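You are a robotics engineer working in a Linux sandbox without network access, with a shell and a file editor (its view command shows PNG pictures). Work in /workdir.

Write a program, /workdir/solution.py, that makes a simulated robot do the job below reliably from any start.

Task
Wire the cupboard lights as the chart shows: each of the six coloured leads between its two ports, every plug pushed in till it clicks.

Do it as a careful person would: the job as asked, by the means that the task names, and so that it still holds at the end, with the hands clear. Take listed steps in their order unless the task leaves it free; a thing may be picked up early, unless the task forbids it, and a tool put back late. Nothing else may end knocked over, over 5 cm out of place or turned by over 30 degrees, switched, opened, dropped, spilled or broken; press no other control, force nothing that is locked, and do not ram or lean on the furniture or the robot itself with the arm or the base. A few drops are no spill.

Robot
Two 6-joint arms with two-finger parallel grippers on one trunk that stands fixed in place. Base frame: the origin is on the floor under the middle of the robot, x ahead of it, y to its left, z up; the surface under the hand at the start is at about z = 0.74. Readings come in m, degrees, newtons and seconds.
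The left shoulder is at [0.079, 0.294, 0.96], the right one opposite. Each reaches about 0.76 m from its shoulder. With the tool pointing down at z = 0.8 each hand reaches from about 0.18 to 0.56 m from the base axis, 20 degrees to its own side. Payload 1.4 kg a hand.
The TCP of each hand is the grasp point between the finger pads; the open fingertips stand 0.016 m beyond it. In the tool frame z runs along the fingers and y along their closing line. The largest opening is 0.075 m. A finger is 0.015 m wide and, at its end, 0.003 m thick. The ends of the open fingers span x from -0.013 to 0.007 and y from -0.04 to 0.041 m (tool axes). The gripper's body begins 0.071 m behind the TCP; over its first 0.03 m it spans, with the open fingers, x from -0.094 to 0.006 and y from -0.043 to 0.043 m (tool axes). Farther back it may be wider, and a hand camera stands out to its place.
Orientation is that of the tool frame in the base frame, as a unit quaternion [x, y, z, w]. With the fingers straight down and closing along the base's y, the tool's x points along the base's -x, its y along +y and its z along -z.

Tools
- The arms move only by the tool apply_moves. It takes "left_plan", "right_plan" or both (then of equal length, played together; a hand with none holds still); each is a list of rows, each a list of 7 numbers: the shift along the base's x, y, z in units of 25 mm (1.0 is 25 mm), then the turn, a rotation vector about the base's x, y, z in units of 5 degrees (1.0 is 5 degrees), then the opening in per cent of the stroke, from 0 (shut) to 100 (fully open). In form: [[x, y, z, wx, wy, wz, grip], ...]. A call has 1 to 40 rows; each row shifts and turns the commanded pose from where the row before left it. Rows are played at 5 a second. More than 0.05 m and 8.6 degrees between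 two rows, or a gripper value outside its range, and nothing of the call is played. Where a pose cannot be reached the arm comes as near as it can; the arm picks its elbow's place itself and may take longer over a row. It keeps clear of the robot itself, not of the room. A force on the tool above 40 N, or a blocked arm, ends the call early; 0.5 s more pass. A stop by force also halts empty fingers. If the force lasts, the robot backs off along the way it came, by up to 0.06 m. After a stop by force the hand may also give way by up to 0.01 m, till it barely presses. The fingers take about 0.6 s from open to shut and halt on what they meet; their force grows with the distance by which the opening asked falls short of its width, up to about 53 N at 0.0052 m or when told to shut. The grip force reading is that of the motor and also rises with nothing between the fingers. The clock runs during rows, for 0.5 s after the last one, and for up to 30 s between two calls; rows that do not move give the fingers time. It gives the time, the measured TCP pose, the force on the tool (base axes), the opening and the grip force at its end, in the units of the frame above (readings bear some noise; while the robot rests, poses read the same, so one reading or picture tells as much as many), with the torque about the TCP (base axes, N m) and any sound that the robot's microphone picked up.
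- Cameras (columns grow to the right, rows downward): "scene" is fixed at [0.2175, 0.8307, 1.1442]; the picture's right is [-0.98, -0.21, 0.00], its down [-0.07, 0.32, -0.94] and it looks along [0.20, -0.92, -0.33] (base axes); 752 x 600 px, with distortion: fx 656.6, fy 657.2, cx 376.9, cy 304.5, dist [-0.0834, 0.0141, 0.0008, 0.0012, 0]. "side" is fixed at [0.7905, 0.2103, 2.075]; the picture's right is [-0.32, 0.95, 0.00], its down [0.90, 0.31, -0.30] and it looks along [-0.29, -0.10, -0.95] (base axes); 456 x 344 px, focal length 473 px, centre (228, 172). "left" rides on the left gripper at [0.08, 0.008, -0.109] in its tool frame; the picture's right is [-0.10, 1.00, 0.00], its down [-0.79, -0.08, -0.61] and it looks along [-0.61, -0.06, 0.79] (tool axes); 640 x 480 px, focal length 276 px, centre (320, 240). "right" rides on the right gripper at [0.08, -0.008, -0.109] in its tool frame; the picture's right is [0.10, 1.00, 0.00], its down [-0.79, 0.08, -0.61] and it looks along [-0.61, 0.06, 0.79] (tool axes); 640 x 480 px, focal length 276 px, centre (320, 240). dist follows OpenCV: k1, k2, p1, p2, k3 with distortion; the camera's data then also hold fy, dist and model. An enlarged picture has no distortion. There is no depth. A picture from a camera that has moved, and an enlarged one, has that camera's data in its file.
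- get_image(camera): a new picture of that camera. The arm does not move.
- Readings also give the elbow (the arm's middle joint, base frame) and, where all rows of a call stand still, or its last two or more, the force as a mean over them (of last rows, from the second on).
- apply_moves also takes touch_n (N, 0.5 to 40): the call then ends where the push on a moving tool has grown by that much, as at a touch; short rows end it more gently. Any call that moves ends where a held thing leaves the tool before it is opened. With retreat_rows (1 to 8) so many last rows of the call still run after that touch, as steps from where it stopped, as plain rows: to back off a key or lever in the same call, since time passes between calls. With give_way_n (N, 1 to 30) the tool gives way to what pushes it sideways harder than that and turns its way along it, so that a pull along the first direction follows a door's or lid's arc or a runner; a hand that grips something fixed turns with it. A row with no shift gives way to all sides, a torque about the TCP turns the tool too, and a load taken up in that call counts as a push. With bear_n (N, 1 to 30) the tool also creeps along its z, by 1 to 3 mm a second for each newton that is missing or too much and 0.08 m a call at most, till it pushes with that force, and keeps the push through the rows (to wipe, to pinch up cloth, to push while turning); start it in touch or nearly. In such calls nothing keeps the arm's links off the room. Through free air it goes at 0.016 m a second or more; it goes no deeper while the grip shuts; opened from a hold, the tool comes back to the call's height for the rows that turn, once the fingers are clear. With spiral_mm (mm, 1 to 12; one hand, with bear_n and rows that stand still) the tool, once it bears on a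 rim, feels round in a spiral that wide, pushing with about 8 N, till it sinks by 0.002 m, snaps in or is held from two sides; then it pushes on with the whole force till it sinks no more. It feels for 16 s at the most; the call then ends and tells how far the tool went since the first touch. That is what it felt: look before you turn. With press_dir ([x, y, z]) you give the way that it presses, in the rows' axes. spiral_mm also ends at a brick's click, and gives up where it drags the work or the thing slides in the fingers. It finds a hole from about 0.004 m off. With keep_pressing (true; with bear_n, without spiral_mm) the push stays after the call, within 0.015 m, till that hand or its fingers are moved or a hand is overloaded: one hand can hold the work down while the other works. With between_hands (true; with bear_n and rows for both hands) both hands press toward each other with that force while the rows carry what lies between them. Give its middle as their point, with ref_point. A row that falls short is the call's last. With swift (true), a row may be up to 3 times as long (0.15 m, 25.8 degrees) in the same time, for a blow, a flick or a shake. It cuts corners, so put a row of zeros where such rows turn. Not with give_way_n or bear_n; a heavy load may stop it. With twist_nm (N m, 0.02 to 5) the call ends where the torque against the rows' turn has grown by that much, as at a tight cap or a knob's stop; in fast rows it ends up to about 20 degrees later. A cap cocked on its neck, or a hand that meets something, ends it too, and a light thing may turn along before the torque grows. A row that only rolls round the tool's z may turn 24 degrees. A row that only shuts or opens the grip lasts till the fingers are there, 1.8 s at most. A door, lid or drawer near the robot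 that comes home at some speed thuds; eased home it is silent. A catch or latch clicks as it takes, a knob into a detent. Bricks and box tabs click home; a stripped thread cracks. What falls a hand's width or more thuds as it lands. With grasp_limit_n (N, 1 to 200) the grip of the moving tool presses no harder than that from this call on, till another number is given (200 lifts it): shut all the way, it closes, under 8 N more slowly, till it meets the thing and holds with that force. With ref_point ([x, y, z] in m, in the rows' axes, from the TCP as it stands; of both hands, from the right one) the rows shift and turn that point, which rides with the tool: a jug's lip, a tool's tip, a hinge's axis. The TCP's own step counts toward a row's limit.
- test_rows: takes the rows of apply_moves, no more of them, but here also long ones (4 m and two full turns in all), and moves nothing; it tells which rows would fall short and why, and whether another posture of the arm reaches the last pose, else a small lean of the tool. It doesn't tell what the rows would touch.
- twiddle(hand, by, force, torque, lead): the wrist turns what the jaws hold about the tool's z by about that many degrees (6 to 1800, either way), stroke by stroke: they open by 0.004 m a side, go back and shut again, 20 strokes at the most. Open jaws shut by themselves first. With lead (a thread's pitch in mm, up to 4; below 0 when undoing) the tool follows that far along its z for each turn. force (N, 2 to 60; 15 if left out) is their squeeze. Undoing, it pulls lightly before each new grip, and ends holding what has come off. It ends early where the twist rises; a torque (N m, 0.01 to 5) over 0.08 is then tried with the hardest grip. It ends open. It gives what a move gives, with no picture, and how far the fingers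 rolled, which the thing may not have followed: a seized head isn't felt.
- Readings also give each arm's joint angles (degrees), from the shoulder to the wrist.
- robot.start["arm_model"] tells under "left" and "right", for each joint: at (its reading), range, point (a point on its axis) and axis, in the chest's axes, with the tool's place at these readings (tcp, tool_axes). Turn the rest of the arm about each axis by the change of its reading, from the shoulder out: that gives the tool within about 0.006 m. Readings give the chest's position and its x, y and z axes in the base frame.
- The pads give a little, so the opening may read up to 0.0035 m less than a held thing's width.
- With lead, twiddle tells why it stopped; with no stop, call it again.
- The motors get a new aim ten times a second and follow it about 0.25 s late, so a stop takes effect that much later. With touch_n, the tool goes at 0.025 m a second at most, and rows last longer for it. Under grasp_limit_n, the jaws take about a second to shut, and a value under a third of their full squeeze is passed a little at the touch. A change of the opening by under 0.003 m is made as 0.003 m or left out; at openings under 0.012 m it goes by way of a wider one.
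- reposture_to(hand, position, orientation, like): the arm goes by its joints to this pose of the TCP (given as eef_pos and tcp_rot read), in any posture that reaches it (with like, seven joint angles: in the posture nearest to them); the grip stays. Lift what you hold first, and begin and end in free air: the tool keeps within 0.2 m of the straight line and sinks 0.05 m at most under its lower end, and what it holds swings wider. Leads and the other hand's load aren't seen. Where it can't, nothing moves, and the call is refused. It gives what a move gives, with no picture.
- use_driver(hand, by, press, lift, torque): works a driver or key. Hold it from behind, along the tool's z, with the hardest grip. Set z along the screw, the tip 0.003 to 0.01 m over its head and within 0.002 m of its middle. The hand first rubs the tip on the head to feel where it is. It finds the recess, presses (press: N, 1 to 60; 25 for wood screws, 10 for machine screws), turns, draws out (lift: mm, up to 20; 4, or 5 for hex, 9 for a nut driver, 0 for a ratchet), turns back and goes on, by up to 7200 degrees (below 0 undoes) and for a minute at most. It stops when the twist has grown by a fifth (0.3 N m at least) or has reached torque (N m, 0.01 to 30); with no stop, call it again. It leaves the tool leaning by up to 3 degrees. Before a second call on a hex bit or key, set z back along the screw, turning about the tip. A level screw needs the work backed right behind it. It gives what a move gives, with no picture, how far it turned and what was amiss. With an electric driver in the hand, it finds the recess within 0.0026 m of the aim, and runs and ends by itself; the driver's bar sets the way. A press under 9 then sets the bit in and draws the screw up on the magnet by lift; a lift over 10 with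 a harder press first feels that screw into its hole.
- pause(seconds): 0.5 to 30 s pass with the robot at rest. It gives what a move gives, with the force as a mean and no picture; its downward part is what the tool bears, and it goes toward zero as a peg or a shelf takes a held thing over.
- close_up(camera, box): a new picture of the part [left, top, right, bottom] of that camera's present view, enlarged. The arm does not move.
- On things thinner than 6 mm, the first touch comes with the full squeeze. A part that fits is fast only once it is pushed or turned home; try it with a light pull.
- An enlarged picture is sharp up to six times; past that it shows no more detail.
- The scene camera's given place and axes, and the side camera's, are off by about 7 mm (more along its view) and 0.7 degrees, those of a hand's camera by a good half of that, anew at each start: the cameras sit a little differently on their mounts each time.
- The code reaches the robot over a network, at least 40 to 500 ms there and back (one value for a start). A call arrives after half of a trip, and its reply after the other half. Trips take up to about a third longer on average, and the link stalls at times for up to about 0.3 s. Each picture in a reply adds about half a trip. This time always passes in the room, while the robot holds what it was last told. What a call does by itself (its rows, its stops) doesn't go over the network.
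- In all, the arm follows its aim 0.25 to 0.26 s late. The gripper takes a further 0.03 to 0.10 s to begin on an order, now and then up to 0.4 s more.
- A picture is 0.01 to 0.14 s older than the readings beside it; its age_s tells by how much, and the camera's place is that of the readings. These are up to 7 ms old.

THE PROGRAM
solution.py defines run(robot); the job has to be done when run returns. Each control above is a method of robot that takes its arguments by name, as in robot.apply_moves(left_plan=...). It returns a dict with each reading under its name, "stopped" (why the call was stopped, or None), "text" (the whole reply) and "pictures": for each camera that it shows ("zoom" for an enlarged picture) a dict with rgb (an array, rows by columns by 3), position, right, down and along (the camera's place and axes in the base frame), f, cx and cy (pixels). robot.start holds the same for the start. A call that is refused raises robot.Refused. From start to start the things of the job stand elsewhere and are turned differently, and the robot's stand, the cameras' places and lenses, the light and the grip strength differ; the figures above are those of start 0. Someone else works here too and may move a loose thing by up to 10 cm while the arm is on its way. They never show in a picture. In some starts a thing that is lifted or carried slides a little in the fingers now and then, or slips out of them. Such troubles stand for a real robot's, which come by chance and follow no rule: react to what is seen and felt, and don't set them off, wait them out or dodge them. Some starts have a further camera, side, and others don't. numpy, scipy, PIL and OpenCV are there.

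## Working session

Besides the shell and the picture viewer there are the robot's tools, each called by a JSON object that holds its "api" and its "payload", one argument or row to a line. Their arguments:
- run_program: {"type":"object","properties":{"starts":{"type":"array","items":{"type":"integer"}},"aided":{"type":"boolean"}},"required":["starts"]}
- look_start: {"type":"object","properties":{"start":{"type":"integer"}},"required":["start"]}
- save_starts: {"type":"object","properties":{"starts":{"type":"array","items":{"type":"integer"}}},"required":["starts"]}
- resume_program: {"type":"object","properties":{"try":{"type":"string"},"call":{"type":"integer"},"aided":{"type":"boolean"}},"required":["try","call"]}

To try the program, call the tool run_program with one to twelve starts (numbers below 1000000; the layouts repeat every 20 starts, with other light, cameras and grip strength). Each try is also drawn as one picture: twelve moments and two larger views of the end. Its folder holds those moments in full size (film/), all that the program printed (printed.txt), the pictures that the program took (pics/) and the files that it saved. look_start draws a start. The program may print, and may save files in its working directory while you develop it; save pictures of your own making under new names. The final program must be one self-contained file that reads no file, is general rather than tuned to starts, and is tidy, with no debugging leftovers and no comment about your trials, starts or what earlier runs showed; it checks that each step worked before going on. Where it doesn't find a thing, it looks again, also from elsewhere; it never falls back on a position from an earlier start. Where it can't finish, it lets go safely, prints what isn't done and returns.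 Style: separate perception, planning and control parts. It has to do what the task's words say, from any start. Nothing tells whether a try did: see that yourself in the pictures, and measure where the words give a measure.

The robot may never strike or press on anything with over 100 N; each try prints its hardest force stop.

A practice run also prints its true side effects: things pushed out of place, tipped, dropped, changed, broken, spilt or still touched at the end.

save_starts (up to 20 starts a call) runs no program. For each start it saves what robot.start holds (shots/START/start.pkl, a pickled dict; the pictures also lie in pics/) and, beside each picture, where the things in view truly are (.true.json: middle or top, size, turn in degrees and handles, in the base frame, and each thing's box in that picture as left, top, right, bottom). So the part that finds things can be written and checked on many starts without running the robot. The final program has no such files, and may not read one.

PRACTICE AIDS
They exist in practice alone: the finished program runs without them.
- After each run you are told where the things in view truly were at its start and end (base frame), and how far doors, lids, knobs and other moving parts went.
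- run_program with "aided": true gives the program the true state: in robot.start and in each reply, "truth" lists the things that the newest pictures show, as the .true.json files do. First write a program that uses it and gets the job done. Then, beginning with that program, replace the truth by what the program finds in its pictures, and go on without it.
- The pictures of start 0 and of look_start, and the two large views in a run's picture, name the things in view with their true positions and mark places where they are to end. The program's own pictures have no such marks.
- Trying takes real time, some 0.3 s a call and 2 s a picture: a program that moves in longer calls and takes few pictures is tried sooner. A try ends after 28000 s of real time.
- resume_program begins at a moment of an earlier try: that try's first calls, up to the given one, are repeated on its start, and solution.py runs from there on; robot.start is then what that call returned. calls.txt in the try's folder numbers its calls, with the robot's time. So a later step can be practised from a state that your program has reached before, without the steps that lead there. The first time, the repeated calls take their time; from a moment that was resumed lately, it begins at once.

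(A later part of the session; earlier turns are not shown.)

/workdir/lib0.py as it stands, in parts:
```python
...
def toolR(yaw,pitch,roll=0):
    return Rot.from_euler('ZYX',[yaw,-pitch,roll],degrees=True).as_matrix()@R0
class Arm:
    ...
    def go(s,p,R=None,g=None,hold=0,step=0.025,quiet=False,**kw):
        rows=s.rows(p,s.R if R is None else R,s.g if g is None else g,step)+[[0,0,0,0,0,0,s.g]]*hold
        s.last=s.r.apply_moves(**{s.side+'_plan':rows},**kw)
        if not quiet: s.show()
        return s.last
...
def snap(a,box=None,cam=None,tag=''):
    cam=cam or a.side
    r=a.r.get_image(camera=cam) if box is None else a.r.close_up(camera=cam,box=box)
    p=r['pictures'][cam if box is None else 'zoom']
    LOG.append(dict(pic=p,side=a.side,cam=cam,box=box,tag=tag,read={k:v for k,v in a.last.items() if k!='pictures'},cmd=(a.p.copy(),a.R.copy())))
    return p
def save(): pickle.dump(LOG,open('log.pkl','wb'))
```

```bash
cd /workdir; ls . runs/004_start0; head -32 runs/004_start0/printed.txt; cat > mont.py <<'E'
import sys,cv2,numpy as np
def mont(ims,out,cols=3,w=512):
    o=[]
    for im in ims:
        if isinstance(im,str): im=cv2.imread(im)
        h=int(w*0.75); s=min(w/im.shape[1],h/im.shape[0])
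        im=cv2.resize(im,None,fx=s,fy=s,interpolation=cv2.INTER_AREA if s<1 else cv2.INTER_CUBIC)
        c=np.zeros((h,w,3),np.uint8); c[:im.shape[0],:im.shape[1]]=im[:h,:w]; o.append(c)
    while len(o)%cols: o.append(np.zeros_like(o[0]))
    cv2.imwrite(out,np.vstack([np.hstack(o[i:i+cols]) for i in range(0,len(o),cols)]))
if __name__=='__main__':
    mont(sys.argv[4:],sys.argv[1],int(sys.argv[2]),int(sys.argv[3]))
E
python3 mont.py v/a.png 3 600 $(ls runs/004_start0/pics/*.png | grep -v /000_)
```

```text
.:
lib0.py
pics
runs
shots
solution.py
start0
v

runs/004_start0:
calls.txt
film
film.png
log.pkl
pics
printed.txt
solution.py
r cmd [ 0.25 -0.35  1.  ] err mm [-1.  -0.7 -1.9] deg [-0.7 -0.1 -0.2] F [-1.8, 1.6, -2.8] gap 0.0749 
l cmd [0.4  0.2  0.88] err mm [ 1.8 -2.5  0.3] deg [-0.4  0.3  0.1] F [5.0, -0.3, 0.7] gap 0.0749 
l cmd [0.4  0.   0.88] err mm [-2.   2.   2.4] deg [-0.6 -0.1 -0.3] F [-6.0, 4.9, -1.2] gap 0.0749 
l cmd [ 0.4  -0.1   0.88] err mm [-1.4  1.4  2.5] deg [-0.6 -0.1 -0.1] F [-6.2, 8.2, -1.2] gap 0.0749 
l cmd [0.48 0.15 0.8 ] err mm [-1.1 -0.2 -3.6] deg [0.4 0.3 0.4] F [1.5, -0.8, 0.0] gap 0.0749 
l cmd [0.48 0.15 0.8 ] err mm [-1.2 -0.4 -5.9] deg [-0.1  1.   0.2] F [2.5, -0.3, -1.2] gap 0.0151 
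l cmd [0.48 0.15 0.8 ] err mm [-1.6  0.4  1. ] deg [ 0.  -0.5 -0.1] F [-4.0, 1.0, 0.1] gap 0.0151 
l cmd [0.4815 0.15   0.8   ] err mm [-0.7 -0.3  1.7] deg [ 0.  -0.7 -0.1] F [-3.4, 1.1, 0.0] gap 0.0151 
l cmd [0.483 0.15  0.8  ] err mm [-0.5 -0.2  2.2] deg [ 0.  -0.8  0. ] F [-2.9, 0.5, 0.9] gap 0.0151 
l cmd [0.4845 0.15   0.8   ] err mm [-0.7 -0.2  1.9] deg [ 0.  -0.8  0. ] F [-3.5, 1.1, -0.2] gap 0.0151 
l cmd [0.486 0.15  0.8  ] err mm [-0.2 -0.3  2.2] deg [-0.1 -0.7  0.1] F [-6.7, 1.5, 0.7] gap 0.0151 
l cmd [0.4875 0.15   0.8   ] err mm [ 0.5 -1.2  2.1] deg [-0.1 -0.7  0.1] F [-4.1, 1.2, 0.2] gap 0.0151 
l cmd [0.489 0.15  0.8  ] err mm [-0.2 -1.4  1.6] deg [-0.1 -0.7  0.1] F [-3.2, 1.2, 0.5] gap 0.0151 
l cmd [0.4875 0.15   0.8   ] err mm [ 1.3 -1.4  1.7] deg [-0.1 -0.7  0.1] F [-2.2, 0.9, 0.7] gap 0.0151 
l cmd [0.486 0.15  0.8  ] err mm [ 2.7 -1.3  1.7] deg [-0.1 -0.7  0.1] F [0.4, -0.5, 0.0] gap 0.0151 
l cmd [0.4845 0.15   0.8   ] err mm [ 2.5 -1.1  0.7] deg [ 0.  -0.5  0. ] F [2.0, -1.1, -0.6] gap 0.0151 
l cmd [0.483 0.15  0.8  ] err mm [ 2.3 -0.1 -1. ] deg [ 0.1 -0.2  0. ] F [1.5, -1.1, 0.1] gap 0.0151 
l cmd [0.4815 0.15   0.8   ] err mm [ 0.8  0.5 -2.8] deg [0.2 0.2 0. ] F [1.9, -0.2, -0.6] gap 0.0151 
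l cmd [0.48 0.15 0.8 ] err mm [-0.6  1.5 -5.1] deg [ 0.4  0.5 -0. ] F [3.6, -1.8, -0.1] gap 0.0151 
l cmd [0.48   0.1515 0.8   ] err mm [-0.9  0.6 -5.3] deg [0.4 0.6 0.1] F [3.5, -1.6, -0.7] gap 0.0151 
l cmd [0.48  0.153 0.8  ] err mm [-1.9 -0.2 -6.5] deg [0.4 0.8 0.1] F [2.9, -0.7, -0.8] gap 0.0151 
l cmd [0.48   0.1545 0.8   ] err mm [-1.2  0.2 -6.4] deg [0.3 0.8 0.3] F [2.7, -1.6, -0.8] gap 0.0151 
l cmd [0.48  0.156 0.8  ] err mm [-1.2 -0.8 -6.6] deg [0.3 0.8 0.3] F [3.5, -1.9, -0.9] gap 0.0151 
l cmd [0.48   0.1575 0.8   ] err mm [-1.4 -0.6 -7.1] deg [0.3 0.8 0.3] F [3.8, -2.2, -0.6] gap 0.0151 
l cmd [0.48  0.159 0.8  ] err mm [-1.4 -0.4 -6.6] deg [0.3 0.8 0.3] F [0.8, -1.3, -0.6] gap 0.0151 
l cmd [0.48   0.1575 0.8   ] err mm [-1.4  0.9 -6.5] deg [0.3 0.8 0.3] F [1.6, -0.2, 0.1] gap 0.0151 
l cmd [0.48  0.156 0.8  ] err mm [-1.6  1.8 -6.4] deg [0.3 0.8 0.2] F [0.0, -0.6, 0.1] gap 0.0151 
l cmd [0.48   0.1545 0.8   ] err mm [-1.9  2.2 -6. ] deg [0.3 0.6 0.1] F [1.4, -0.5, -2.0] gap 0.0151 
l cmd [0.48  0.153 0.8  ] err mm [-2.   3.5 -6.1] deg [ 0.4  0.6 -0. ] F [1.2, -0.7, -1.3] gap 0.0151 
l cmd [0.48   0.1515 0.8   ] err mm [-2.4  3.3 -6.2] deg [ 0.4  0.6 -0. ] F [0.7, 0.3, -1.0] gap 0.0151 
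l cmd [0.48 0.15 0.8 ] err mm [-2.8  3.5 -6.2] deg [ 0.2  0.6 -0.1] F [-1.8, 2.2, -0.4] gap 0.0151 
l cmd [0.48   0.15   0.8015] err mm [-2.5  2.6 -6.8] deg [ 0.1  0.6 -0.1] F [-1.6, 2.0, -1.1] gap 0.0151 
```

View /workdir/v/a.png

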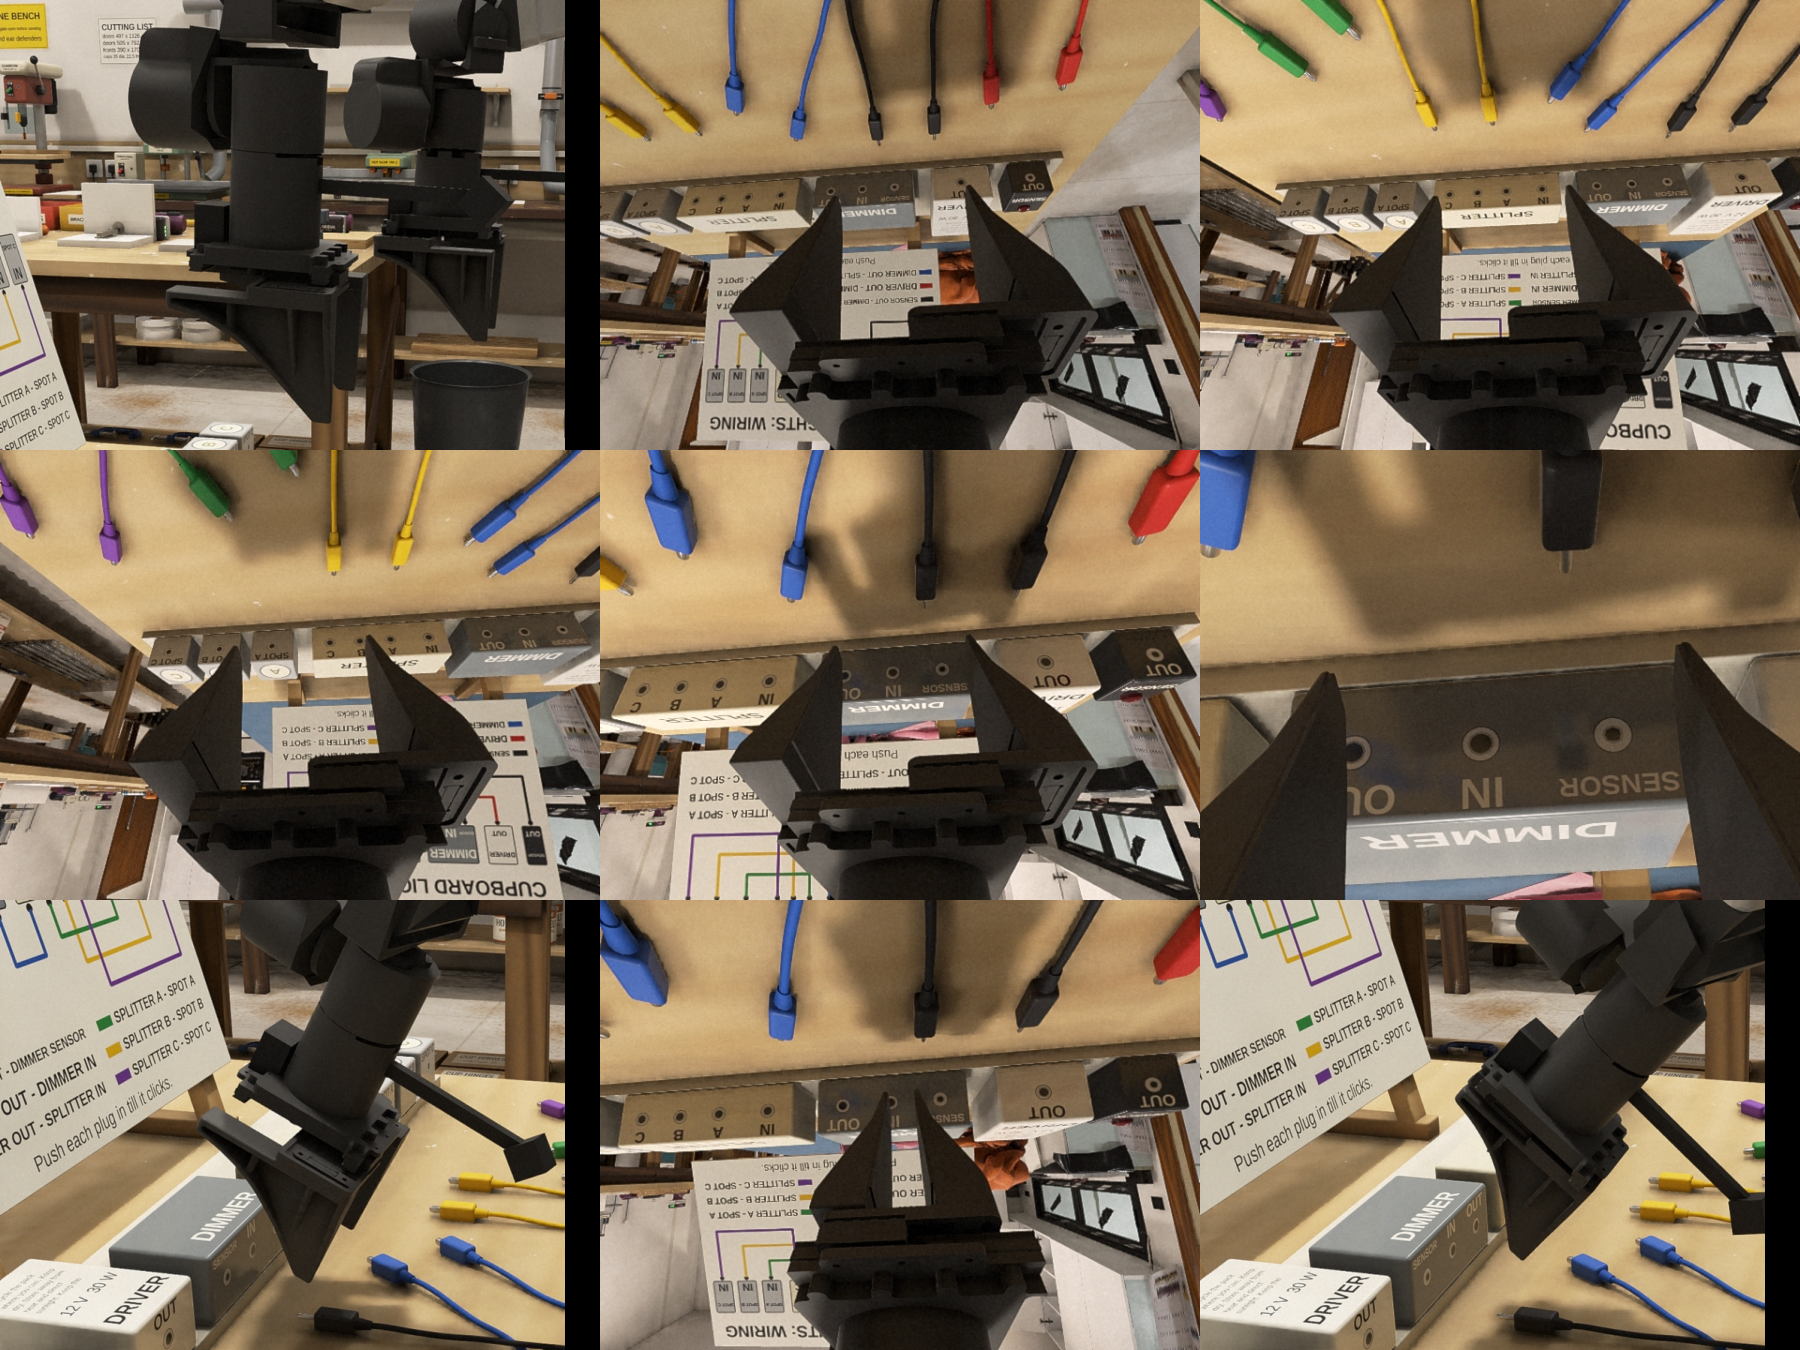

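```bash
cd /workdir; cat lib0.py - > solution.py <<'E'
def run(robot):
    L=Arm(robot,'left');Rr=Arm(robot,'right')
    Rr.go([0.25,-0.35,1.0],g=0,quiet=True)
    for A,sg in ((L,1),(Rr,-1)):
        A.go([0.35,0.2*sg,0.95],toolR(0,20),g=0,quiet=True)
        for p,yaw,pitch in (([0.42,0.25,0.87],0,45),([0.42,0.1,0.87],0,45),([0.42,-0.05,0.87],0,45),([0.48,-0.05,0.83],-20,45),([0.49,0.1,0.83],15,40),([0.49,0.22,0.82],0,35),([0.47,0.2,0.9],0,15),([0.47,0.05,0.9],-20,15),([0.36,0.05,0.85],20,30),([0.36,0.28,0.85],-25,30)):
            A.go([p[0],p[1]*sg,p[2]],toolR(yaw*sg,pitch),hold=1,quiet=True); snap(A)
        A.go([0.25,0.35*sg,1.0],toolR(0,0),quiet=True)
    save()
E
```

```text
(no output)
```

{"api": "run_program", "payload": {
  "starts": [0,3]
}}

```text
start 0: the program ran to its end; ended at 59 s after 45 calls; force stops 0; side effects: none; picture: runs/005_start0/film.png
truly, at the start (base frame, m): red lead middle [0.323, 0.278, 0.743]; red plug middle [0.424, 0.331, 0.746], turned -77.0 degrees; red plug middle [0.437, 0.273, 0.746], turned -77.0 degrees; black lead middle [0.36, 0.193, 0.744]; black plug middle [0.471, 0.224, 0.746], turned -88.0 degrees; black plug middle [0.473, 0.164, 0.747], turned -93.0 degrees; blue lead middle [0.35, 0.129, 0.744]; blue plug middle [0.46, 0.086, 0.746], turned -121.0 degrees; blue plug middle [0.42, 0.047, 0.746], turned -123.0 degrees; yellow lead middle [0.328, -0.052, 0.743]; yellow plug middle [0.437, -0.021, 0.746], turned -89.0 degrees; yellow plug middle [0.438, -0.081, 0.746], turned -89.0 degrees; green lead middle [0.263, -0.192, 0.744]; green plug middle [0.349, -0.117, 0.746], turned -64.0 degrees; green plug middle [0.375, -0.172, 0.747], turned -66.0 degrees; purple lead middle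 [0.298, -0.241, 0.743]
truly, at the end (base frame, m): red lead middle [0.323, 0.278, 0.743]; red plug middle [0.424, 0.331, 0.746], turned -77.0 degrees; red plug middle [0.437, 0.273, 0.746], turned -77.0 degrees; black lead middle [0.36, 0.193, 0.744]; black plug middle [0.471, 0.224, 0.746], turned -88.0 degrees; black plug middle [0.473, 0.164, 0.747], turned -93.0 degrees; blue lead middle [0.35, 0.129, 0.744]; blue plug middle [0.46, 0.086, 0.746], turned -121.0 degrees; blue plug middle [0.42, 0.047, 0.746], turned -123.0 degrees; yellow lead middle [0.328, -0.052, 0.743]; yellow plug middle [0.437, -0.021, 0.746], turned -89.0 degrees; yellow plug middle [0.438, -0.081, 0.746], turned -89.0 degrees; green lead middle [0.263, -0.192, 0.744]; green plug middle [0.349, -0.117, 0.746], turned -64.0 degrees; green plug middle [0.375, -0.172, 0.747], turned -66.0 degrees; purple lead middle [0.298, -0.241, 0.743]

start 3: the program ran to its end; ended at 60 s after 45 calls; force stops 0; side effects: none; picture: runs/005_start3/film.png
truly, at the start (base frame, m): red lead middle [0.341, 0.22, 0.743]; red plug middle [0.452, 0.25, 0.746], turned -90.0 degrees; red plug middle [0.451, 0.19, 0.746], turned -90.0 degrees; black lead middle [0.332, 0.135, 0.743]; black plug middle [0.448, 0.148, 0.746], turned -99.0 degrees; black plug middle [0.438, 0.088, 0.746], turned -99.0 degrees; blue lead middle [0.347, -0.025, 0.743]; blue plug middle [0.457, 0.004, 0.746], turned -91.0 degrees; blue plug middle [0.457, -0.056, 0.746], turned -91.0 degrees; yellow lead middle [0.35, -0.137, 0.743]; yellow plug middle [0.455, -0.094, 0.746], turned -83.0 degrees; yellow plug middle [0.462, -0.154, 0.746], turned -83.0 degrees; green lead middle [0.275, -0.257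, 0.743]; green plug middle [0.383, -0.223, 0.746], turned -88.0 degrees; green plug middle [0.386, -0.283, 0.746], turned -88.0 degrees; purple lead middle [0.318, -0.45, 0.743]
truly, at the end (base frame, m): red lead middle [0.341, 0.22, 0.743]; red plug middle [0.452, 0.25, 0.746], turned -90.0 degrees; red plug middle [0.451, 0.19, 0.746], turned -90.0 degrees; black lead middle [0.332, 0.135, 0.743]; black plug middle [0.448, 0.148, 0.746], turned -99.0 degrees; black plug middle [0.438, 0.088, 0.746], turned -99.0 degrees; blue lead middle [0.347, -0.025, 0.743]; blue plug middle [0.457, 0.004, 0.746], turned -91.0 degrees; blue plug middle [0.457, -0.056, 0.746], turned -91.0 degrees; yellow lead middle [0.35, -0.137, 0.743]; yellow plug middle [0.455, -0.094, 0.746], turned -83.0 degrees; yellow plug middle [0.462, -0.154, 0.746], turned -83.0 degrees; green lead middle [0.275, -0.257, 0.743]; green plug middle [0.383, -0.223, 0.746], turned -88.0 degrees; green plug middle [0.386, -0.283, 0.746], turned -88.0 degrees; purple lead middle [0.318, -0.45, 0.743]
```

```bash
cd /workdir; ls -l --time-style=full-iso runs/005_start*/log.pkl runs/005_start*/solution.py; ls runs/005_start0/pics/*.png | grep -v /000_ | tr '\n' ' '; python3 mont.py v/a.png 2 640 runs/005_start0/pics/00[4-9]_left.png runs/005_start0/pics/010_left.png
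```

```text
-rw-r--r-- 1 agent agent 18479565 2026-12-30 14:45:50.870916872 +0000 runs/005_start0/log.pkl
-rw-r--r-- 1 agent agent     2433 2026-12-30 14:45:05.752956233 +0000 runs/005_start0/solution.py
-rw-r--r-- 1 agent agent 18479627 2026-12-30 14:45:52.682916959 +0000 runs/005_start3/log.pkl
-rw-r--r-- 1 agent agent     2433 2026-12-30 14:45:05.534676998 +0000 runs/005_start3/solution.py
runs/005_start0/pics/005_left.png runs/005_start0/pics/007_left.png runs/005_start0/pics/009_left.png runs/005_start0/pics/012_left.png runs/005_start0/pics/014_left.png runs/005_start0/pics/016_left.png runs/005_start0/pics/019_left.png runs/005_start0/pics/021_left.png runs/005_start0/pics/024_left.png runs/005_start0/pics/026_left.png runs/005_start0/pics/031_right.png runs/005_start0/pics/034_right.png runs/005_start0/pics/036_right.png runs/005_start0/pics/038_right.png runs/005_start0/pics/041_right.png runs/005_start0/pics/043_right.png runs/005_start0/pics/045_right.png runs/005_start0/pics/048_right.png runs/005_start0/pics/050_right.png runs/005_start0/pics/053_right.png [ WARN:0@0.036] global loadsave.cpp:275 findDecoder imread_('runs/005_start0/pics/010_left.png'): can't open/read file: check file path/integrity
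Traceback (most recent call last):
  File "/workdir/mont.py", line 12, in <module>
    mont(sys.argv[4:],sys.argv[1],int(sys.argv[2]),int(sys.argv[3]))
    ~~~~^^^^^^^^^^^^^^^^^^^^^^^^^^^^^^^^^^^^^^^^^^^^^^^^^^^^^^^^^^^^
  File "/workdir/mont.py", line 6, in mont
    h=int(w*0.75); s=min(w/im.shape[1],h/im.shape[0])
                           ^^^^^^^^
AttributeError: 'NoneType' object has no attribute 'shape'
```

View /workdir/v/a.png

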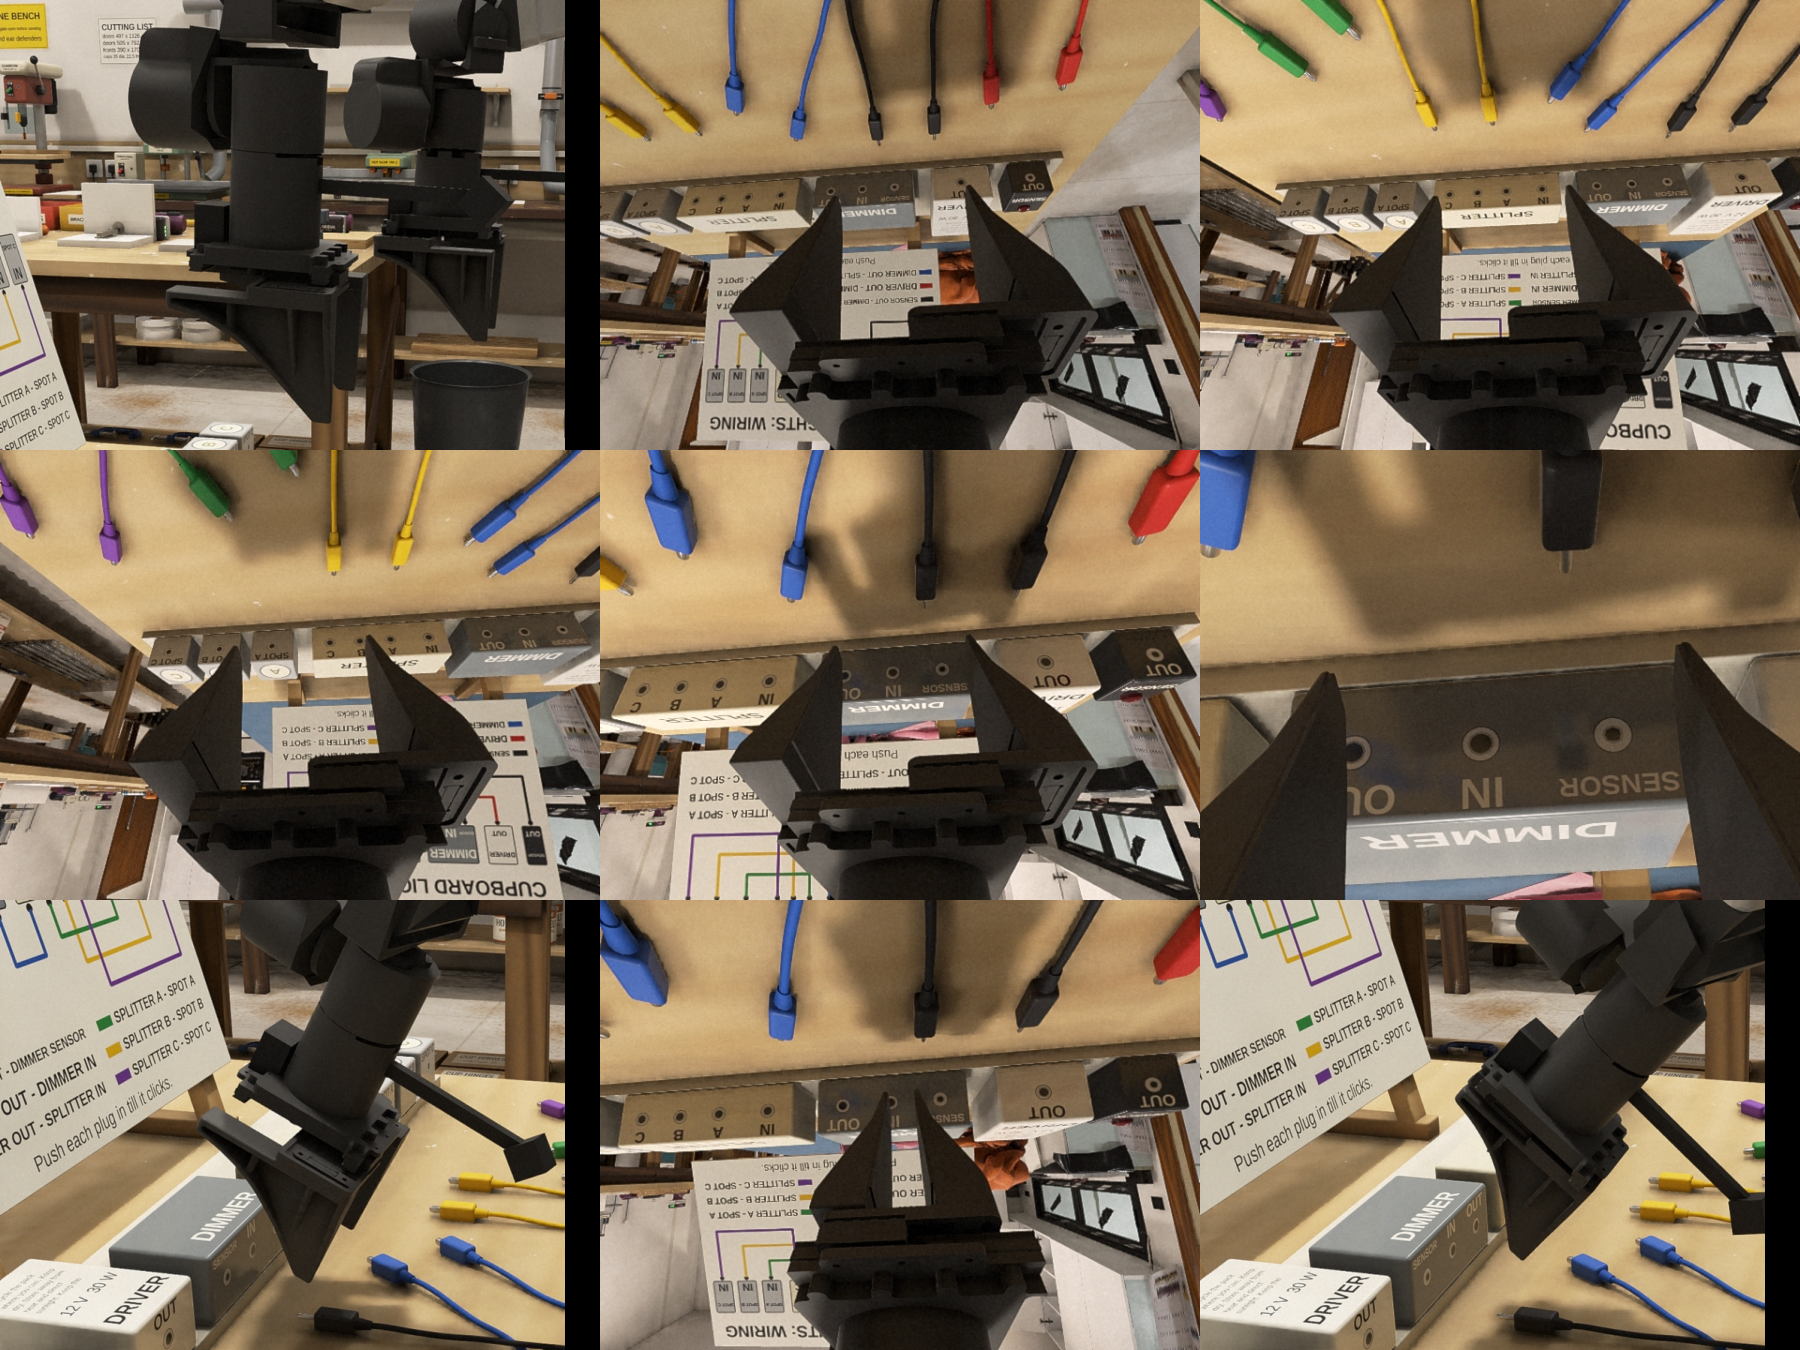

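```bash
cd /workdir; python3 -c "
import pickle,cv2,numpy as np
from mont import mont
L=pickle.load(open('runs/005_start0/log.pkl','rb'))
mont([L[i]['pic']['rgb'][:,:,::-1].copy() for i in (0,1,2,7)],'v/a.png',2,640)"; head -12 runs/005_start0/calls.txt
```

```text
1 2.9 s apply_moves
2 4.3 s apply_moves
3 6.2 s apply_moves
4 6.3 s get_image
5 8.5 s apply_moves
6 8.6 s get_image
7 11.0 s apply_moves
8 11.1 s get_image
9 12.9 s apply_moves
10 13.1 s get_image
11 15.4 s apply_moves
12 15.6 s get_image
```

View /workdir/v/a.png

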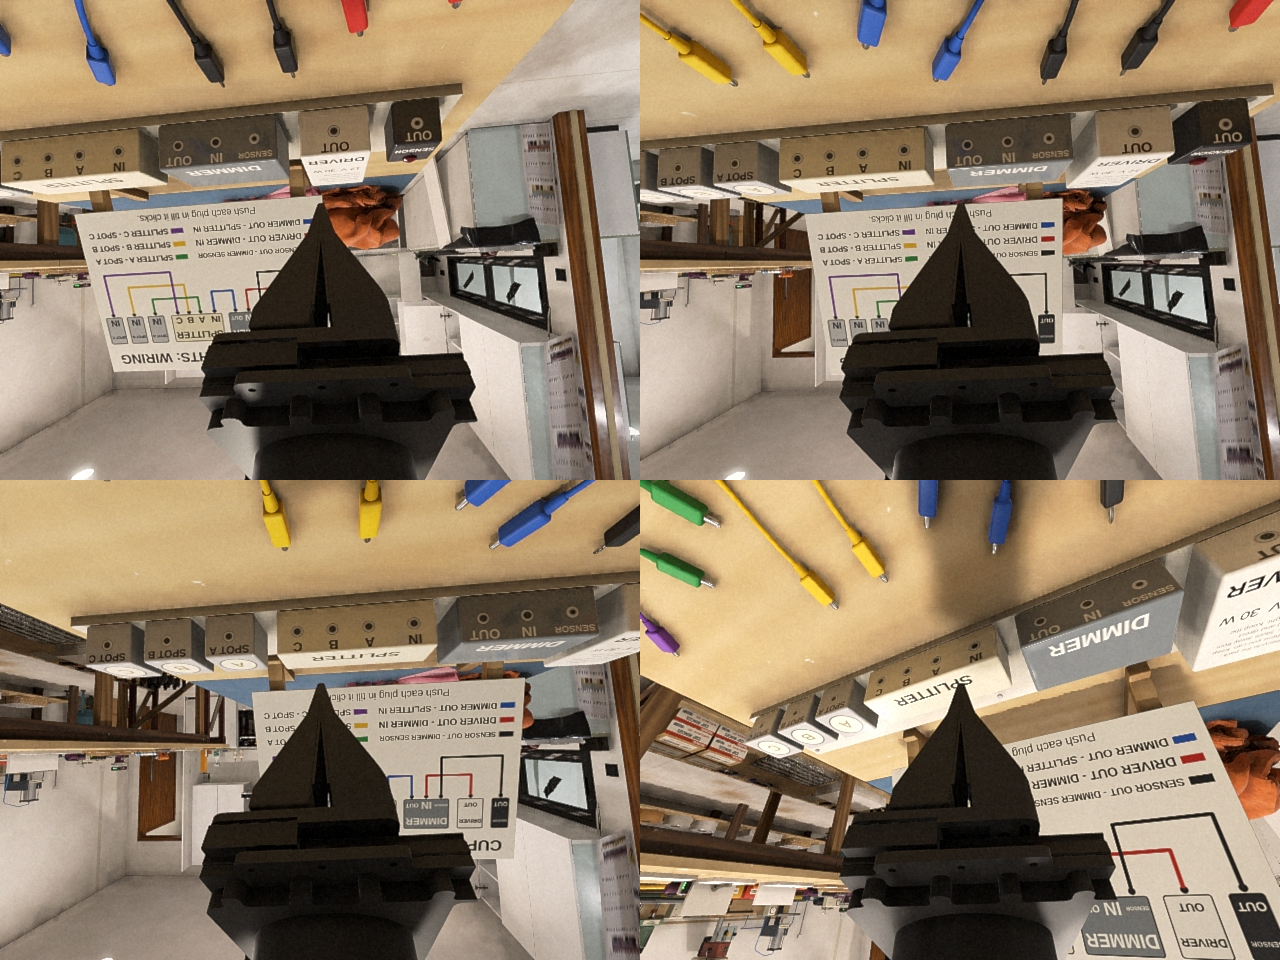

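```bash
cd /workdir; cat > ba.py <<'E'
import pickle,cv2,numpy as np,sys
from scipy.spatial.transform import Rotation as Rot
from scipy.optimize import least_squares
import scipy.sparse as sp
np.set_printoptions(precision=4,suppress=True,linewidth=200)
run=sys.argv[1]
L=pickle.load(open(f'runs/{run}/log.pkl','rb'))
P=[l['pic'] for l in L]; n=len(P)
def camR(p):
    R=np.array([p['right'],p['down'],p['along']]).T
    u,s,vt=np.linalg.svd(R); return u@vt
R0=np.array([camR(p) for p in P]); C0=np.array([p['position'] for p in P])
f=P[0]['f']
sift=cv2.SIFT_create(3000,contrastThreshold=0.02)
K=[];D=[]
for p in P:
    g=cv2.cvtColor(p['rgb'],cv2.COLOR_RGB2GRAY); g=cv2.resize(g,None,fx=2,fy=2,interpolation=cv2.INTER_CUBIC)
    m=np.full((480,640),255,np.uint8)
    cv2.fillPoly(m,[np.array([[320,190],[235,320],[185,350],[185,480],[490,480],[490,340],[420,320]])],0)
    k,d=sift.detectAndCompute(g,cv2.resize(m,None,fx=2,fy=2))
    K.append((np.array([a.pt for a in k])-0.25+0.5)/2); D.append(np.sqrt(d/d.sum(1,keepdims=True)))
par={}
def find(a):
    while par.setdefault(a,a)!=a: a=par[a]
    return a
bf=cv2.BFMatcher()
Km=np.array([[f,0,320],[0,f,240],[0,0,1]])
for i in range(n):
    for j in range(i+1,n):
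        m=[a for a,b in bf.knnMatch(D[i],D[j],k=2) if a.distance<0.7*b.distance]
        if len(m)<25: continue
        a=K[i][[x.queryIdx for x in m]];b=K[j][[x.trainIdx for x in m]]
        E,inl=cv2.findEssentialMat(a,b,Km,cv2.RANSAC,0.999,0.7)
        if inl.sum()<20: continue
        for x,ok in zip(m,inl.ravel()):
            if ok: par[find((i,x.queryIdx))]=find((j,x.trainIdx))
tr={}
for a in list(par): tr.setdefault(find(a),[]).append(a)
tr=[t for t in tr.values() if len(t)>=4 and len({i for i,_ in t})==len(t)]
def ray(R,uv): d=R@np.array([(uv[0]-320)/f,(uv[1]-240)/f,1]); return d/np.linalg.norm(d)
def tri(t,R,C):
    A=np.zeros((3,3));b=np.zeros(3)
    for i,k in t:
        d=ray(R[i],K[i][k]);M=np.eye(3)-np.outer(d,d);A+=M;b+=M@C[i]
    return np.linalg.solve(A,b)
X=np.array([tri(t,R0,C0) for t in tr])
ok=(X[:,0]>0.3)&(X[:,0]<1.2)&(abs(X[:,1])<0.8)&(X[:,2]>0.6)&(X[:,2]<1.2)
tr=[t for t,o in zip(tr,ok) if o];X=X[ok];print(len(tr))
ci=np.array([i for t in tr for i,k in t]);pi=np.array([j for j,t in enumerate(tr) for _ in t]);uv=np.array([K[i][k] for t in tr for i,k in t])
R=R0.copy();C=C0.copy()
def skew(v):
    S=np.zeros(v.shape[:-1]+(3,3));S[...,0,1]=-v[...,2];S[...,0,2]=v[...,1];S[...,1,2]=-v[...,0];return S-np.swapaxes(S,-1,-2)
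import scipy.sparse.linalg as sl
for it in range(60):
    d=X[pi]-C[ci];q=np.einsum('nji,nj->ni',R[ci],d);r=q[:,:2]/q[:,2:]*f+[320,240]-uv
    sc=max(0.4,20*0.85**it);w=1/np.sqrt(1+(r**2).sum(1)/sc**2)/0.3
    Jq=np.zeros((len(q),2,3));Jq[:,0,0]=Jq[:,1,1]=f/q[:,2];Jq[:,:,2]=-f*q[:,:2]/q[:,2:]**2
    JX=Jq@np.swapaxes(R[ci],1,2)*w[:,None,None];Jw=JX@skew(d)
    rows=np.repeat(np.arange(2*len(q)),9);cols=np.concatenate([6*ci[:,None]+np.arange(6),6*n+3*pi[:,None]+np.arange(3)],1);cols=np.repeat(cols,2,0).ravel()
    J=sp.csr_matrix((np.concatenate([Jw,-JX,JX],2).ravel(),(rows,cols)),shape=(2*len(q),6*n+3*len(X)))
    pw=np.r_[np.tile([1/0.1]*3+[1/0.01]*3,n),np.zeros(3*len(X))]**2
    e0=np.r_[np.c_[Rot.from_matrix(R@np.swapaxes(R0,1,2)).as_rotvec(),C-C0].ravel(),np.zeros(3*len(X))]
    dx=-sl.spsolve((J.T@J+sp.diags(pw+100)).tocsc(),J.T@(r*w[:,None]).ravel()+pw*e0)
    dc=dx[:6*n].reshape(n,6);R=Rot.from_rotvec(dc[:,:3]).as_matrix()@R;C=C+dc[:,3:];X=X+dx[6*n:].reshape(-1,3)
print('median res',np.median(np.linalg.norm(r,axis=1)),np.bincount(ci))
for i in range(n): print(i,L[i]['side'],Rot.from_matrix(R[i]@R0[i].T).as_rotvec(degrees=True).round(2),((C[i]-C0[i])*1e3).round(1))
pickle.dump((R,C,X),open(f'runs/{run}/ba.pkl','wb'))
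E
time python3 ba.py 005_start0; python3 ba.py 005_start3
```

```text
539
median res 0.15720463184801625 [159 177 193 187 226 205 120  90 128  28 202 208 202 180 189 214 128  53 153  17]
0 left [-0.77 -1.58 -0.56] [-1.4 -1.   1.6]
1 left [-1.64 -0.69 -0.36] [-0.8 -2.9  1.7]
2 left [-1.86  0.05 -0.22] [ 0.8 -4.4 -0.4]
3 left [-1.61 -0.52 -0.52] [-0.6 -0.4 -1.8]
4 left [-1.62 -0.61 -0.53] [-1.4 -4.  -0.4]
5 left [-0.96 -1.36 -0.46] [-1.7 -0.2 -0.5]
6 left [-1.4  -1.4   0.05] [ 4.   0.7 -2.4]
7 left [-1.99 -0.78  0.06] [ 5.7  0.3 -3.3]
8 left [-2.22 -0.1   0.06] [ 1.6 -7.   2.6]
9 left [-0.53 -1.91 -0.28] [0.1 1.1 1.8]
10 right [ 2.4  -1.71 -0.61] [0.6 1.3 2.9]
11 right [ 3.09 -0.92 -0.85] [-1.9  2.1  1.5]
12 right [ 3.24 -0.33 -0.99] [-4.7  3.5 -1.5]
13 right [ 3.   -0.05 -0.65] [-7.  -0.1 -2.8]
14 right [ 2.69 -1.41 -0.82] [-2.2  5.9 -1.1]
15 right [ 2.11 -1.55 -1.08] [-0.1  1.9  0.8]
16 right [ 1.42 -1.74 -1.97] [ 4.1  1.4 -0.7]
17 right [ 1.87 -1.02 -2.02] [ 0.9  0.7 -3.1]
18 right [ 2.52 -1.01 -1.7 ] [-0.3  6.   2.2]
19 right [ 1.52 -1.47 -0.94] [ 4.2 -4.9  3.3]
379
median res 0.1621030833649786 [113 137 134 118 182 119  53  18 133   0 126 140 188 150 139 116  50  93  69  19]
0 left [0.58 1.58 0.96] [ 2.  -4.  -5.5]
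1 left [1.47 0.3  0.89] [ 4.2  1.8 -1.4]
2 left [ 1.82 -0.8   0.64] [5.8 4.2 1.7]
3 left [ 1.84 -0.18  0.77] [ 2.2 -0.3  2.5]
4 left [1.43 0.57 0.08] [ 1.9 -1.9 -0.4]
5 left [0.91 1.6  0.39] [ 1.5 -5.7 -3.4]
6 left [ 1.24  1.3  -0.29] [ 2.7  0.8 -2.3]
7 left [2.22 0.15 0.07] [3.3 0.7 1.4]
8 left [ 1.6  -0.58 -0.37] [ 6.3  3.9 -0.8]
9 left [0. 0. 0.] [0. 0. 0.]
10 right [-3.14 -2.15  2.54] [-3.8  1.5 18.5]
11 right [-2.55 -1.35  2.31] [-4.2  0.  11.8]
12 right [-2.47 -0.64  2.17] [-4.5 -0.1  3.6]
13 right [-2.73 -1.67  2.55] [-4.2 -3.3  6.5]
14 right [-2.23 -0.83  2.64] [-6.2  0.4 10.9]
15 right [-2.64 -1.88  2.68] [-4.6 -0.7 17.8]
16 right [  3.12 -12.5    3.52] [  5.9   1.4 -78. ]
17 right [-1.6  -1.74  2.41] [-2.5  3.   8.6]
18 right [-1.54 -0.32  2.19] [-5.2  3.2  7.5]
19 right [-1.86 -5.34  3.07] [-1.1 -4.8  0.9]
real	0m23.569s
user	0m31.628s
sys	0m0.548s
```

```bash
cd /workdir; cat > kin.py <<'E'
import pickle,numpy as np
from scipy.spatial.transform import Rotation as Rot
from scipy.optimize import least_squares
np.set_printoptions(precision=4,suppress=True,linewidth=200)
IDX=[0,1,3,4,5,6]
class Kin:
    def __init__(s,start,side):
        m=start['arm_model'][side];c=np.array(start['chest position'])
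        s.q0=np.radians(m['at'])[IDX];s.pt=np.array(m['point'])[IDX]+c;s.ax=np.array(m['axis'])[IDX];s.ax/=np.linalg.norm(s.ax,axis=1)[:,None]
        s.p0=np.array(m['tcp'])+c;s.R0=Rot.from_matrix(np.array(m['tool_axes']).T).as_matrix()
    def fk(s,q):
        R=np.eye(3);t=np.zeros(3);A=[];P=[]
        for i in range(6):
            A.append(R@s.ax[i]);P.append(R@s.pt[i]+t)
            Ri=Rot.from_rotvec(s.ax[i]*(q[i]-s.q0[i])).as_matrix()
            t=t+R@(s.pt[i]-Ri@s.pt[i]);R=R@Ri
        p=R@s.p0+t;A=np.array(A);P=np.array(P)
        return p,R@s.R0,np.vstack([np.cross(A,p-P).T,A.T])
    def ik(s,p,R,q):
        q=q.copy()
        for _ in range(8):
            a,B,J=s.fk(q);q+=np.linalg.solve(J,np.r_[p-a,Rot.from_matrix(R@B.T).as_rotvec()])
        return q
def camR(p):
    R=np.array([p['right'],p['down'],p['along']]).T
    u,s,vt=np.linalg.svd(R); return u@vt
if __name__=='__main__':
    st=pickle.load(open('shots/0/start.pkl','rb'));L=pickle.load(open('runs/005_start0/log.pkl','rb'));Rb,Cb,X=pickle.load(open('runs/005_start0/ba.pkl','rb'))
    K={s:Kin(st,s) for s in ('left','right')}
    Q=[]
    for l in L:
        s=l['side'];q=np.radians(l['read'][s+'_joint angles'])[IDX];p,R,J=K[s].fk(q)
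        pr=np.array(l['read'][s+'_eef_pos']);Rr=Rot.from_quat(l['read'][s+'_tcp_rot']).as_matrix()
        qc=K[s].ik(*l['cmd'],q);qm=K[s].ik(pr,Rr,q);Q.append(qm)
        Rc=camR(l['pic'])
        print(s[0],np.degrees(q).round(0),'fk-read',((p-pr)*1e3).round(1),'lag',np.degrees(qm-qc).round(2),'cam',(Rr.T@(l['pic']['position']-pr)*1e3).round(1),Rot.from_matrix(Rr.T@Rc).as_rotvec(degrees=True).round(2))
    use=[i for i in range(20) if i not in(9,19)]
    def res(x,full=False):
        G=Rot.from_rotvec(x[:3]).as_matrix();o=[]
        for i in use:
            l=L[i];s=l['side'];y=x[7:19] if s=='left' else x[19:31]
            p,R,_=K[s].fk(Q[i]);p2,R2,_=K[s].fk(Q[i]+y[:6])
            Rc=R2@Rot.from_rotvec(y[6:9]).as_matrix()@R.T@camR(l['pic']);C=p2+R2@(R.T@(l['pic']['position']-p)+y[9:12])
            Cg=G@(Cb[i]-[.5,0,.8])*(1+x[6])+[.5,0,.8]+x[3:6]
            o.append(np.r_[Rot.from_matrix(G@Rb[i]@Rc.T).as_rotvec(degrees=True)*3,(Cg-C)*1e3])
        if full: return np.array(o)/[3,3,3,1,1,1]
        pr=np.r_[[.03]*6,[.005]*3,[.003]*3]
        return np.r_[np.ravel(o),0.5*x[7:19]/pr,0.5*x[19:]/pr]
    x=least_squares(res,np.zeros(31)).x
    print(res(x,True).round(2));print(np.degrees(x[:3]),x[3:7])
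    for y in (x[7:19],x[19:]): print(np.degrees(y[:9]).round(2),y[9:]*1e3)
    G=Rot.from_rotvec(x[:3]).as_matrix()
    pickle.dump((G@Rb,(Cb-[.5,0,.8])@G.T*(1+x[6])+[.5,0,.8]+x[3:6]),open('runs/005_start0/ba2.pkl','wb'))
E
python3 kin.py
```

```text
l [ 11.   1. 139.  -5.  98.   8.] fk-read [0.2 0.2 0.2] lag [ 0.24 -0.48 -0.5   0.59  0.14  0.52] cam [  80.8    6.4 -109.7] [-28.46 -31.36  91.81]
l [ 36.  13. 125.   3. 114.  27.] fk-read [ 0.4 -0.2  0.3] lag [-0.02 -0.52  0.95 -0.78 -0.55 -0.15] cam [  80.8    6.4 -109.4] [-28.52 -31.43  91.82]
l [ 52.  34.  92.  22. 123.  42.] fk-read [-0.  -0.1  0.1] lag [-0.11 -1.14  1.52 -1.02 -0.54 -0.27] cam [  80.6    6.3 -109.8] [-28.4  -31.29  91.87]
l [ 44.  41.  92.   5. 107.  17.] fk-read [0.5 0.6 0.1] lag [ 0.16 -0.86  0.75  0.33  0.48  0.44] cam [  79.9    6.7 -109.2] [-28.37 -31.34  91.84]
l [ 32.  35. 101.  15. 117.  39.] fk-read [ 0.2  0.1 -0.3] lag [ 0.19  1.15 -0.27 -0.62 -0.57 -0.18] cam [  81.2    6.4 -109.7] [-28.52 -31.4   91.88]
l [ 12.  28. 115.   4.  97.  10.] fk-read [ 0.2 -0.3 -0.5] lag [-0.1   1.08 -0.1  -0.13  0.12  0.28] cam [  80.5    6.5 -109.3] [-28.35 -31.35  91.85]
l [13. 30. 84. 51. 94. 13.] fk-read [0.6 0.1 0.3] lag [-0.4  -0.88  0.97 -0.79  0.28 -0.46] cam [  80.4    6.5 -109.7] [-28.41 -31.28  91.83]
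l [31. 44. 60. 61. 93. 11.] fk-read [0.2 0.1 0.2] lag [-0.1  -1.17  1.24 -0.72  0.12  0.34] cam [  80.2    6.1 -109.6] [-28.39 -31.27  91.85]
l [ 46.  25. 107.  36. 117.  62.] fk-read [ 0.2 -0.5  0.2] lag [-0.32  0.68  0.27 -0.5  -0.37 -0.52] cam [  81.2    6.7 -109.8] [-28.42 -31.37  91.88]
l [  0.  -0. 139.  13.  78. -22.] fk-read [ 0.7 -0.1  0.4] lag [-0.12  0.47  0.06 -0.73  0.34  0.19] cam [  80.1    6.4 -109. ] [-28.4  -31.35  91.86]
r [ 10.   1. 140.  -6.  98.   8.] fk-read [0.2 0.7 0.2] lag [ 0.08 -0.2  -0.31 -0.    0.26  0.31] cam [  80.5   -7.7 -108.7] [-30.62 -27.75  81.14]
r [ 36.  13. 125.   3. 114.  27.] fk-read [0.1 0.4 0.2] lag [-0.11 -0.71  0.98 -0.77 -0.26 -0.25] cam [  80.3   -8.1 -109. ] [-30.58 -27.71  81.17]
r [ 52.  34.  92.  22. 124.  42.] fk-read [0.2 0.3 0.1] lag [-0.22 -0.97  1.23 -0.74 -0.41 -0.25] cam [  80.5   -8.2 -108.5] [-30.68 -27.73  81.11]
r [ 44.  41.  92.   5. 107.  18.] fk-read [-0.3  0.1 -0.7] lag [ 0.26 -0.93  0.91  0.26  0.36  0.72] cam [  80.4   -8.1 -108.7] [-30.49 -27.77  81.17]
r [ 32.  35. 101.  15. 118.  39.] fk-read [-0.   0.4  0.2] lag [ 0.42  0.75 -0.06 -0.59 -0.17 -0.09] cam [  80.1   -7.9 -109.2] [-30.47 -27.65  81.2 ]
r [ 12.  27. 115.   4.  97.  10.] fk-read [-0.2 -0.2 -0.3] lag [ 0.18  0.51  0.64 -0.6   0.52  0.3 ] cam [  80.2   -7.9 -109.3] [-30.52 -27.6   81.23]
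r [13. 29. 85. 51. 94. 13.] fk-read [-0.  0.  0.] lag [-0.28 -1.21  1.7  -0.94  0.38 -0.34] cam [  80.    -7.8 -108.9] [-30.58 -27.67  81.23]
r [31. 44. 59. 61. 93. 11.] fk-read [ 0.1  0.3 -0.4] lag [-0.23 -1.06  0.72 -0.29  0.12  0.45] cam [  80.3   -7.8 -108.8] [-30.59 -27.77  81.09]
r [ 46.  25. 106.  36. 117.  63.] fk-read [0.1 0.4 0.1] lag [-0.2   0.88 -0.29  0.24 -0.28 -0.08] cam [  80.1   -7.9 -108.9] [-30.59 -27.68  81.17]
r [  0.   0. 139.  13.  78. -21.] fk-read [-0.1 -0.3 -0.2] lag [ 0.26  0.7   0.03 -1.02  0.48  0.41] cam [  80.5   -8.  -109.2] [-30.56 -27.73  81.23]
[[-0.01 -0.21 -0.13  0.28  0.37  0.03]
 [-0.13  0.01 -0.01 -0.02  0.93  0.35]
 [-0.05  0.15  0.04  0.45  0.09 -0.39]
 [ 0.05  0.11 -0.12 -1.74 -0.56 -0.55]
 [-0.02  0.06 -0.26  0.07 -0.65 -0.12]
 [ 0.15 -0.05 -0.1   0.02 -0.27  0.1 ]
 [ 0.19 -0.15  0.18  0.54  0.42  0.3 ]
 [ 0.08 -0.03  0.18 -0.51  0.42  0.25]
 [-0.13  0.02  0.1   0.9   0.4  -0.01]
 [ 0.06 -0.16  0.17  0.15  0.28  0.31]
 [ 0.1   0.05  0.01  0.32 -1.29  0.37]
 [-0.    0.15 -0.04  0.34 -0.51 -0.06]
 [-0.12  0.16  0.19 -1.76  0.09 -0.56]
 [ 0.05  0.02  0.29  0.11  1.14 -0.29]
 [-0.02 -0.03  0.11  0.4   0.67  0.4 ]
 [-0.14 -0.26 -0.23  0.26 -0.6   0.06]
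 [-0.21 -0.21 -0.27 -0.56 -0.73 -0.53]
 [ 0.02  0.01 -0.13  0.73 -0.18  0.36]]
[ 0.2122 -0.4958 -0.457 ] [0.0031 0.0032 0.0003 0.0067]
[-0.69  1.12 -0.01 -3.11 -1.06 -0.98  0.23 -0.01 -0.02] [ 1.3833  2.4068 -9.2186]
[-0.14  1.22 -0.27 -2.71 -0.74  2.25 -0.02 -0.43  0.11] [ 3.0861 -2.7741 -9.3343]
```

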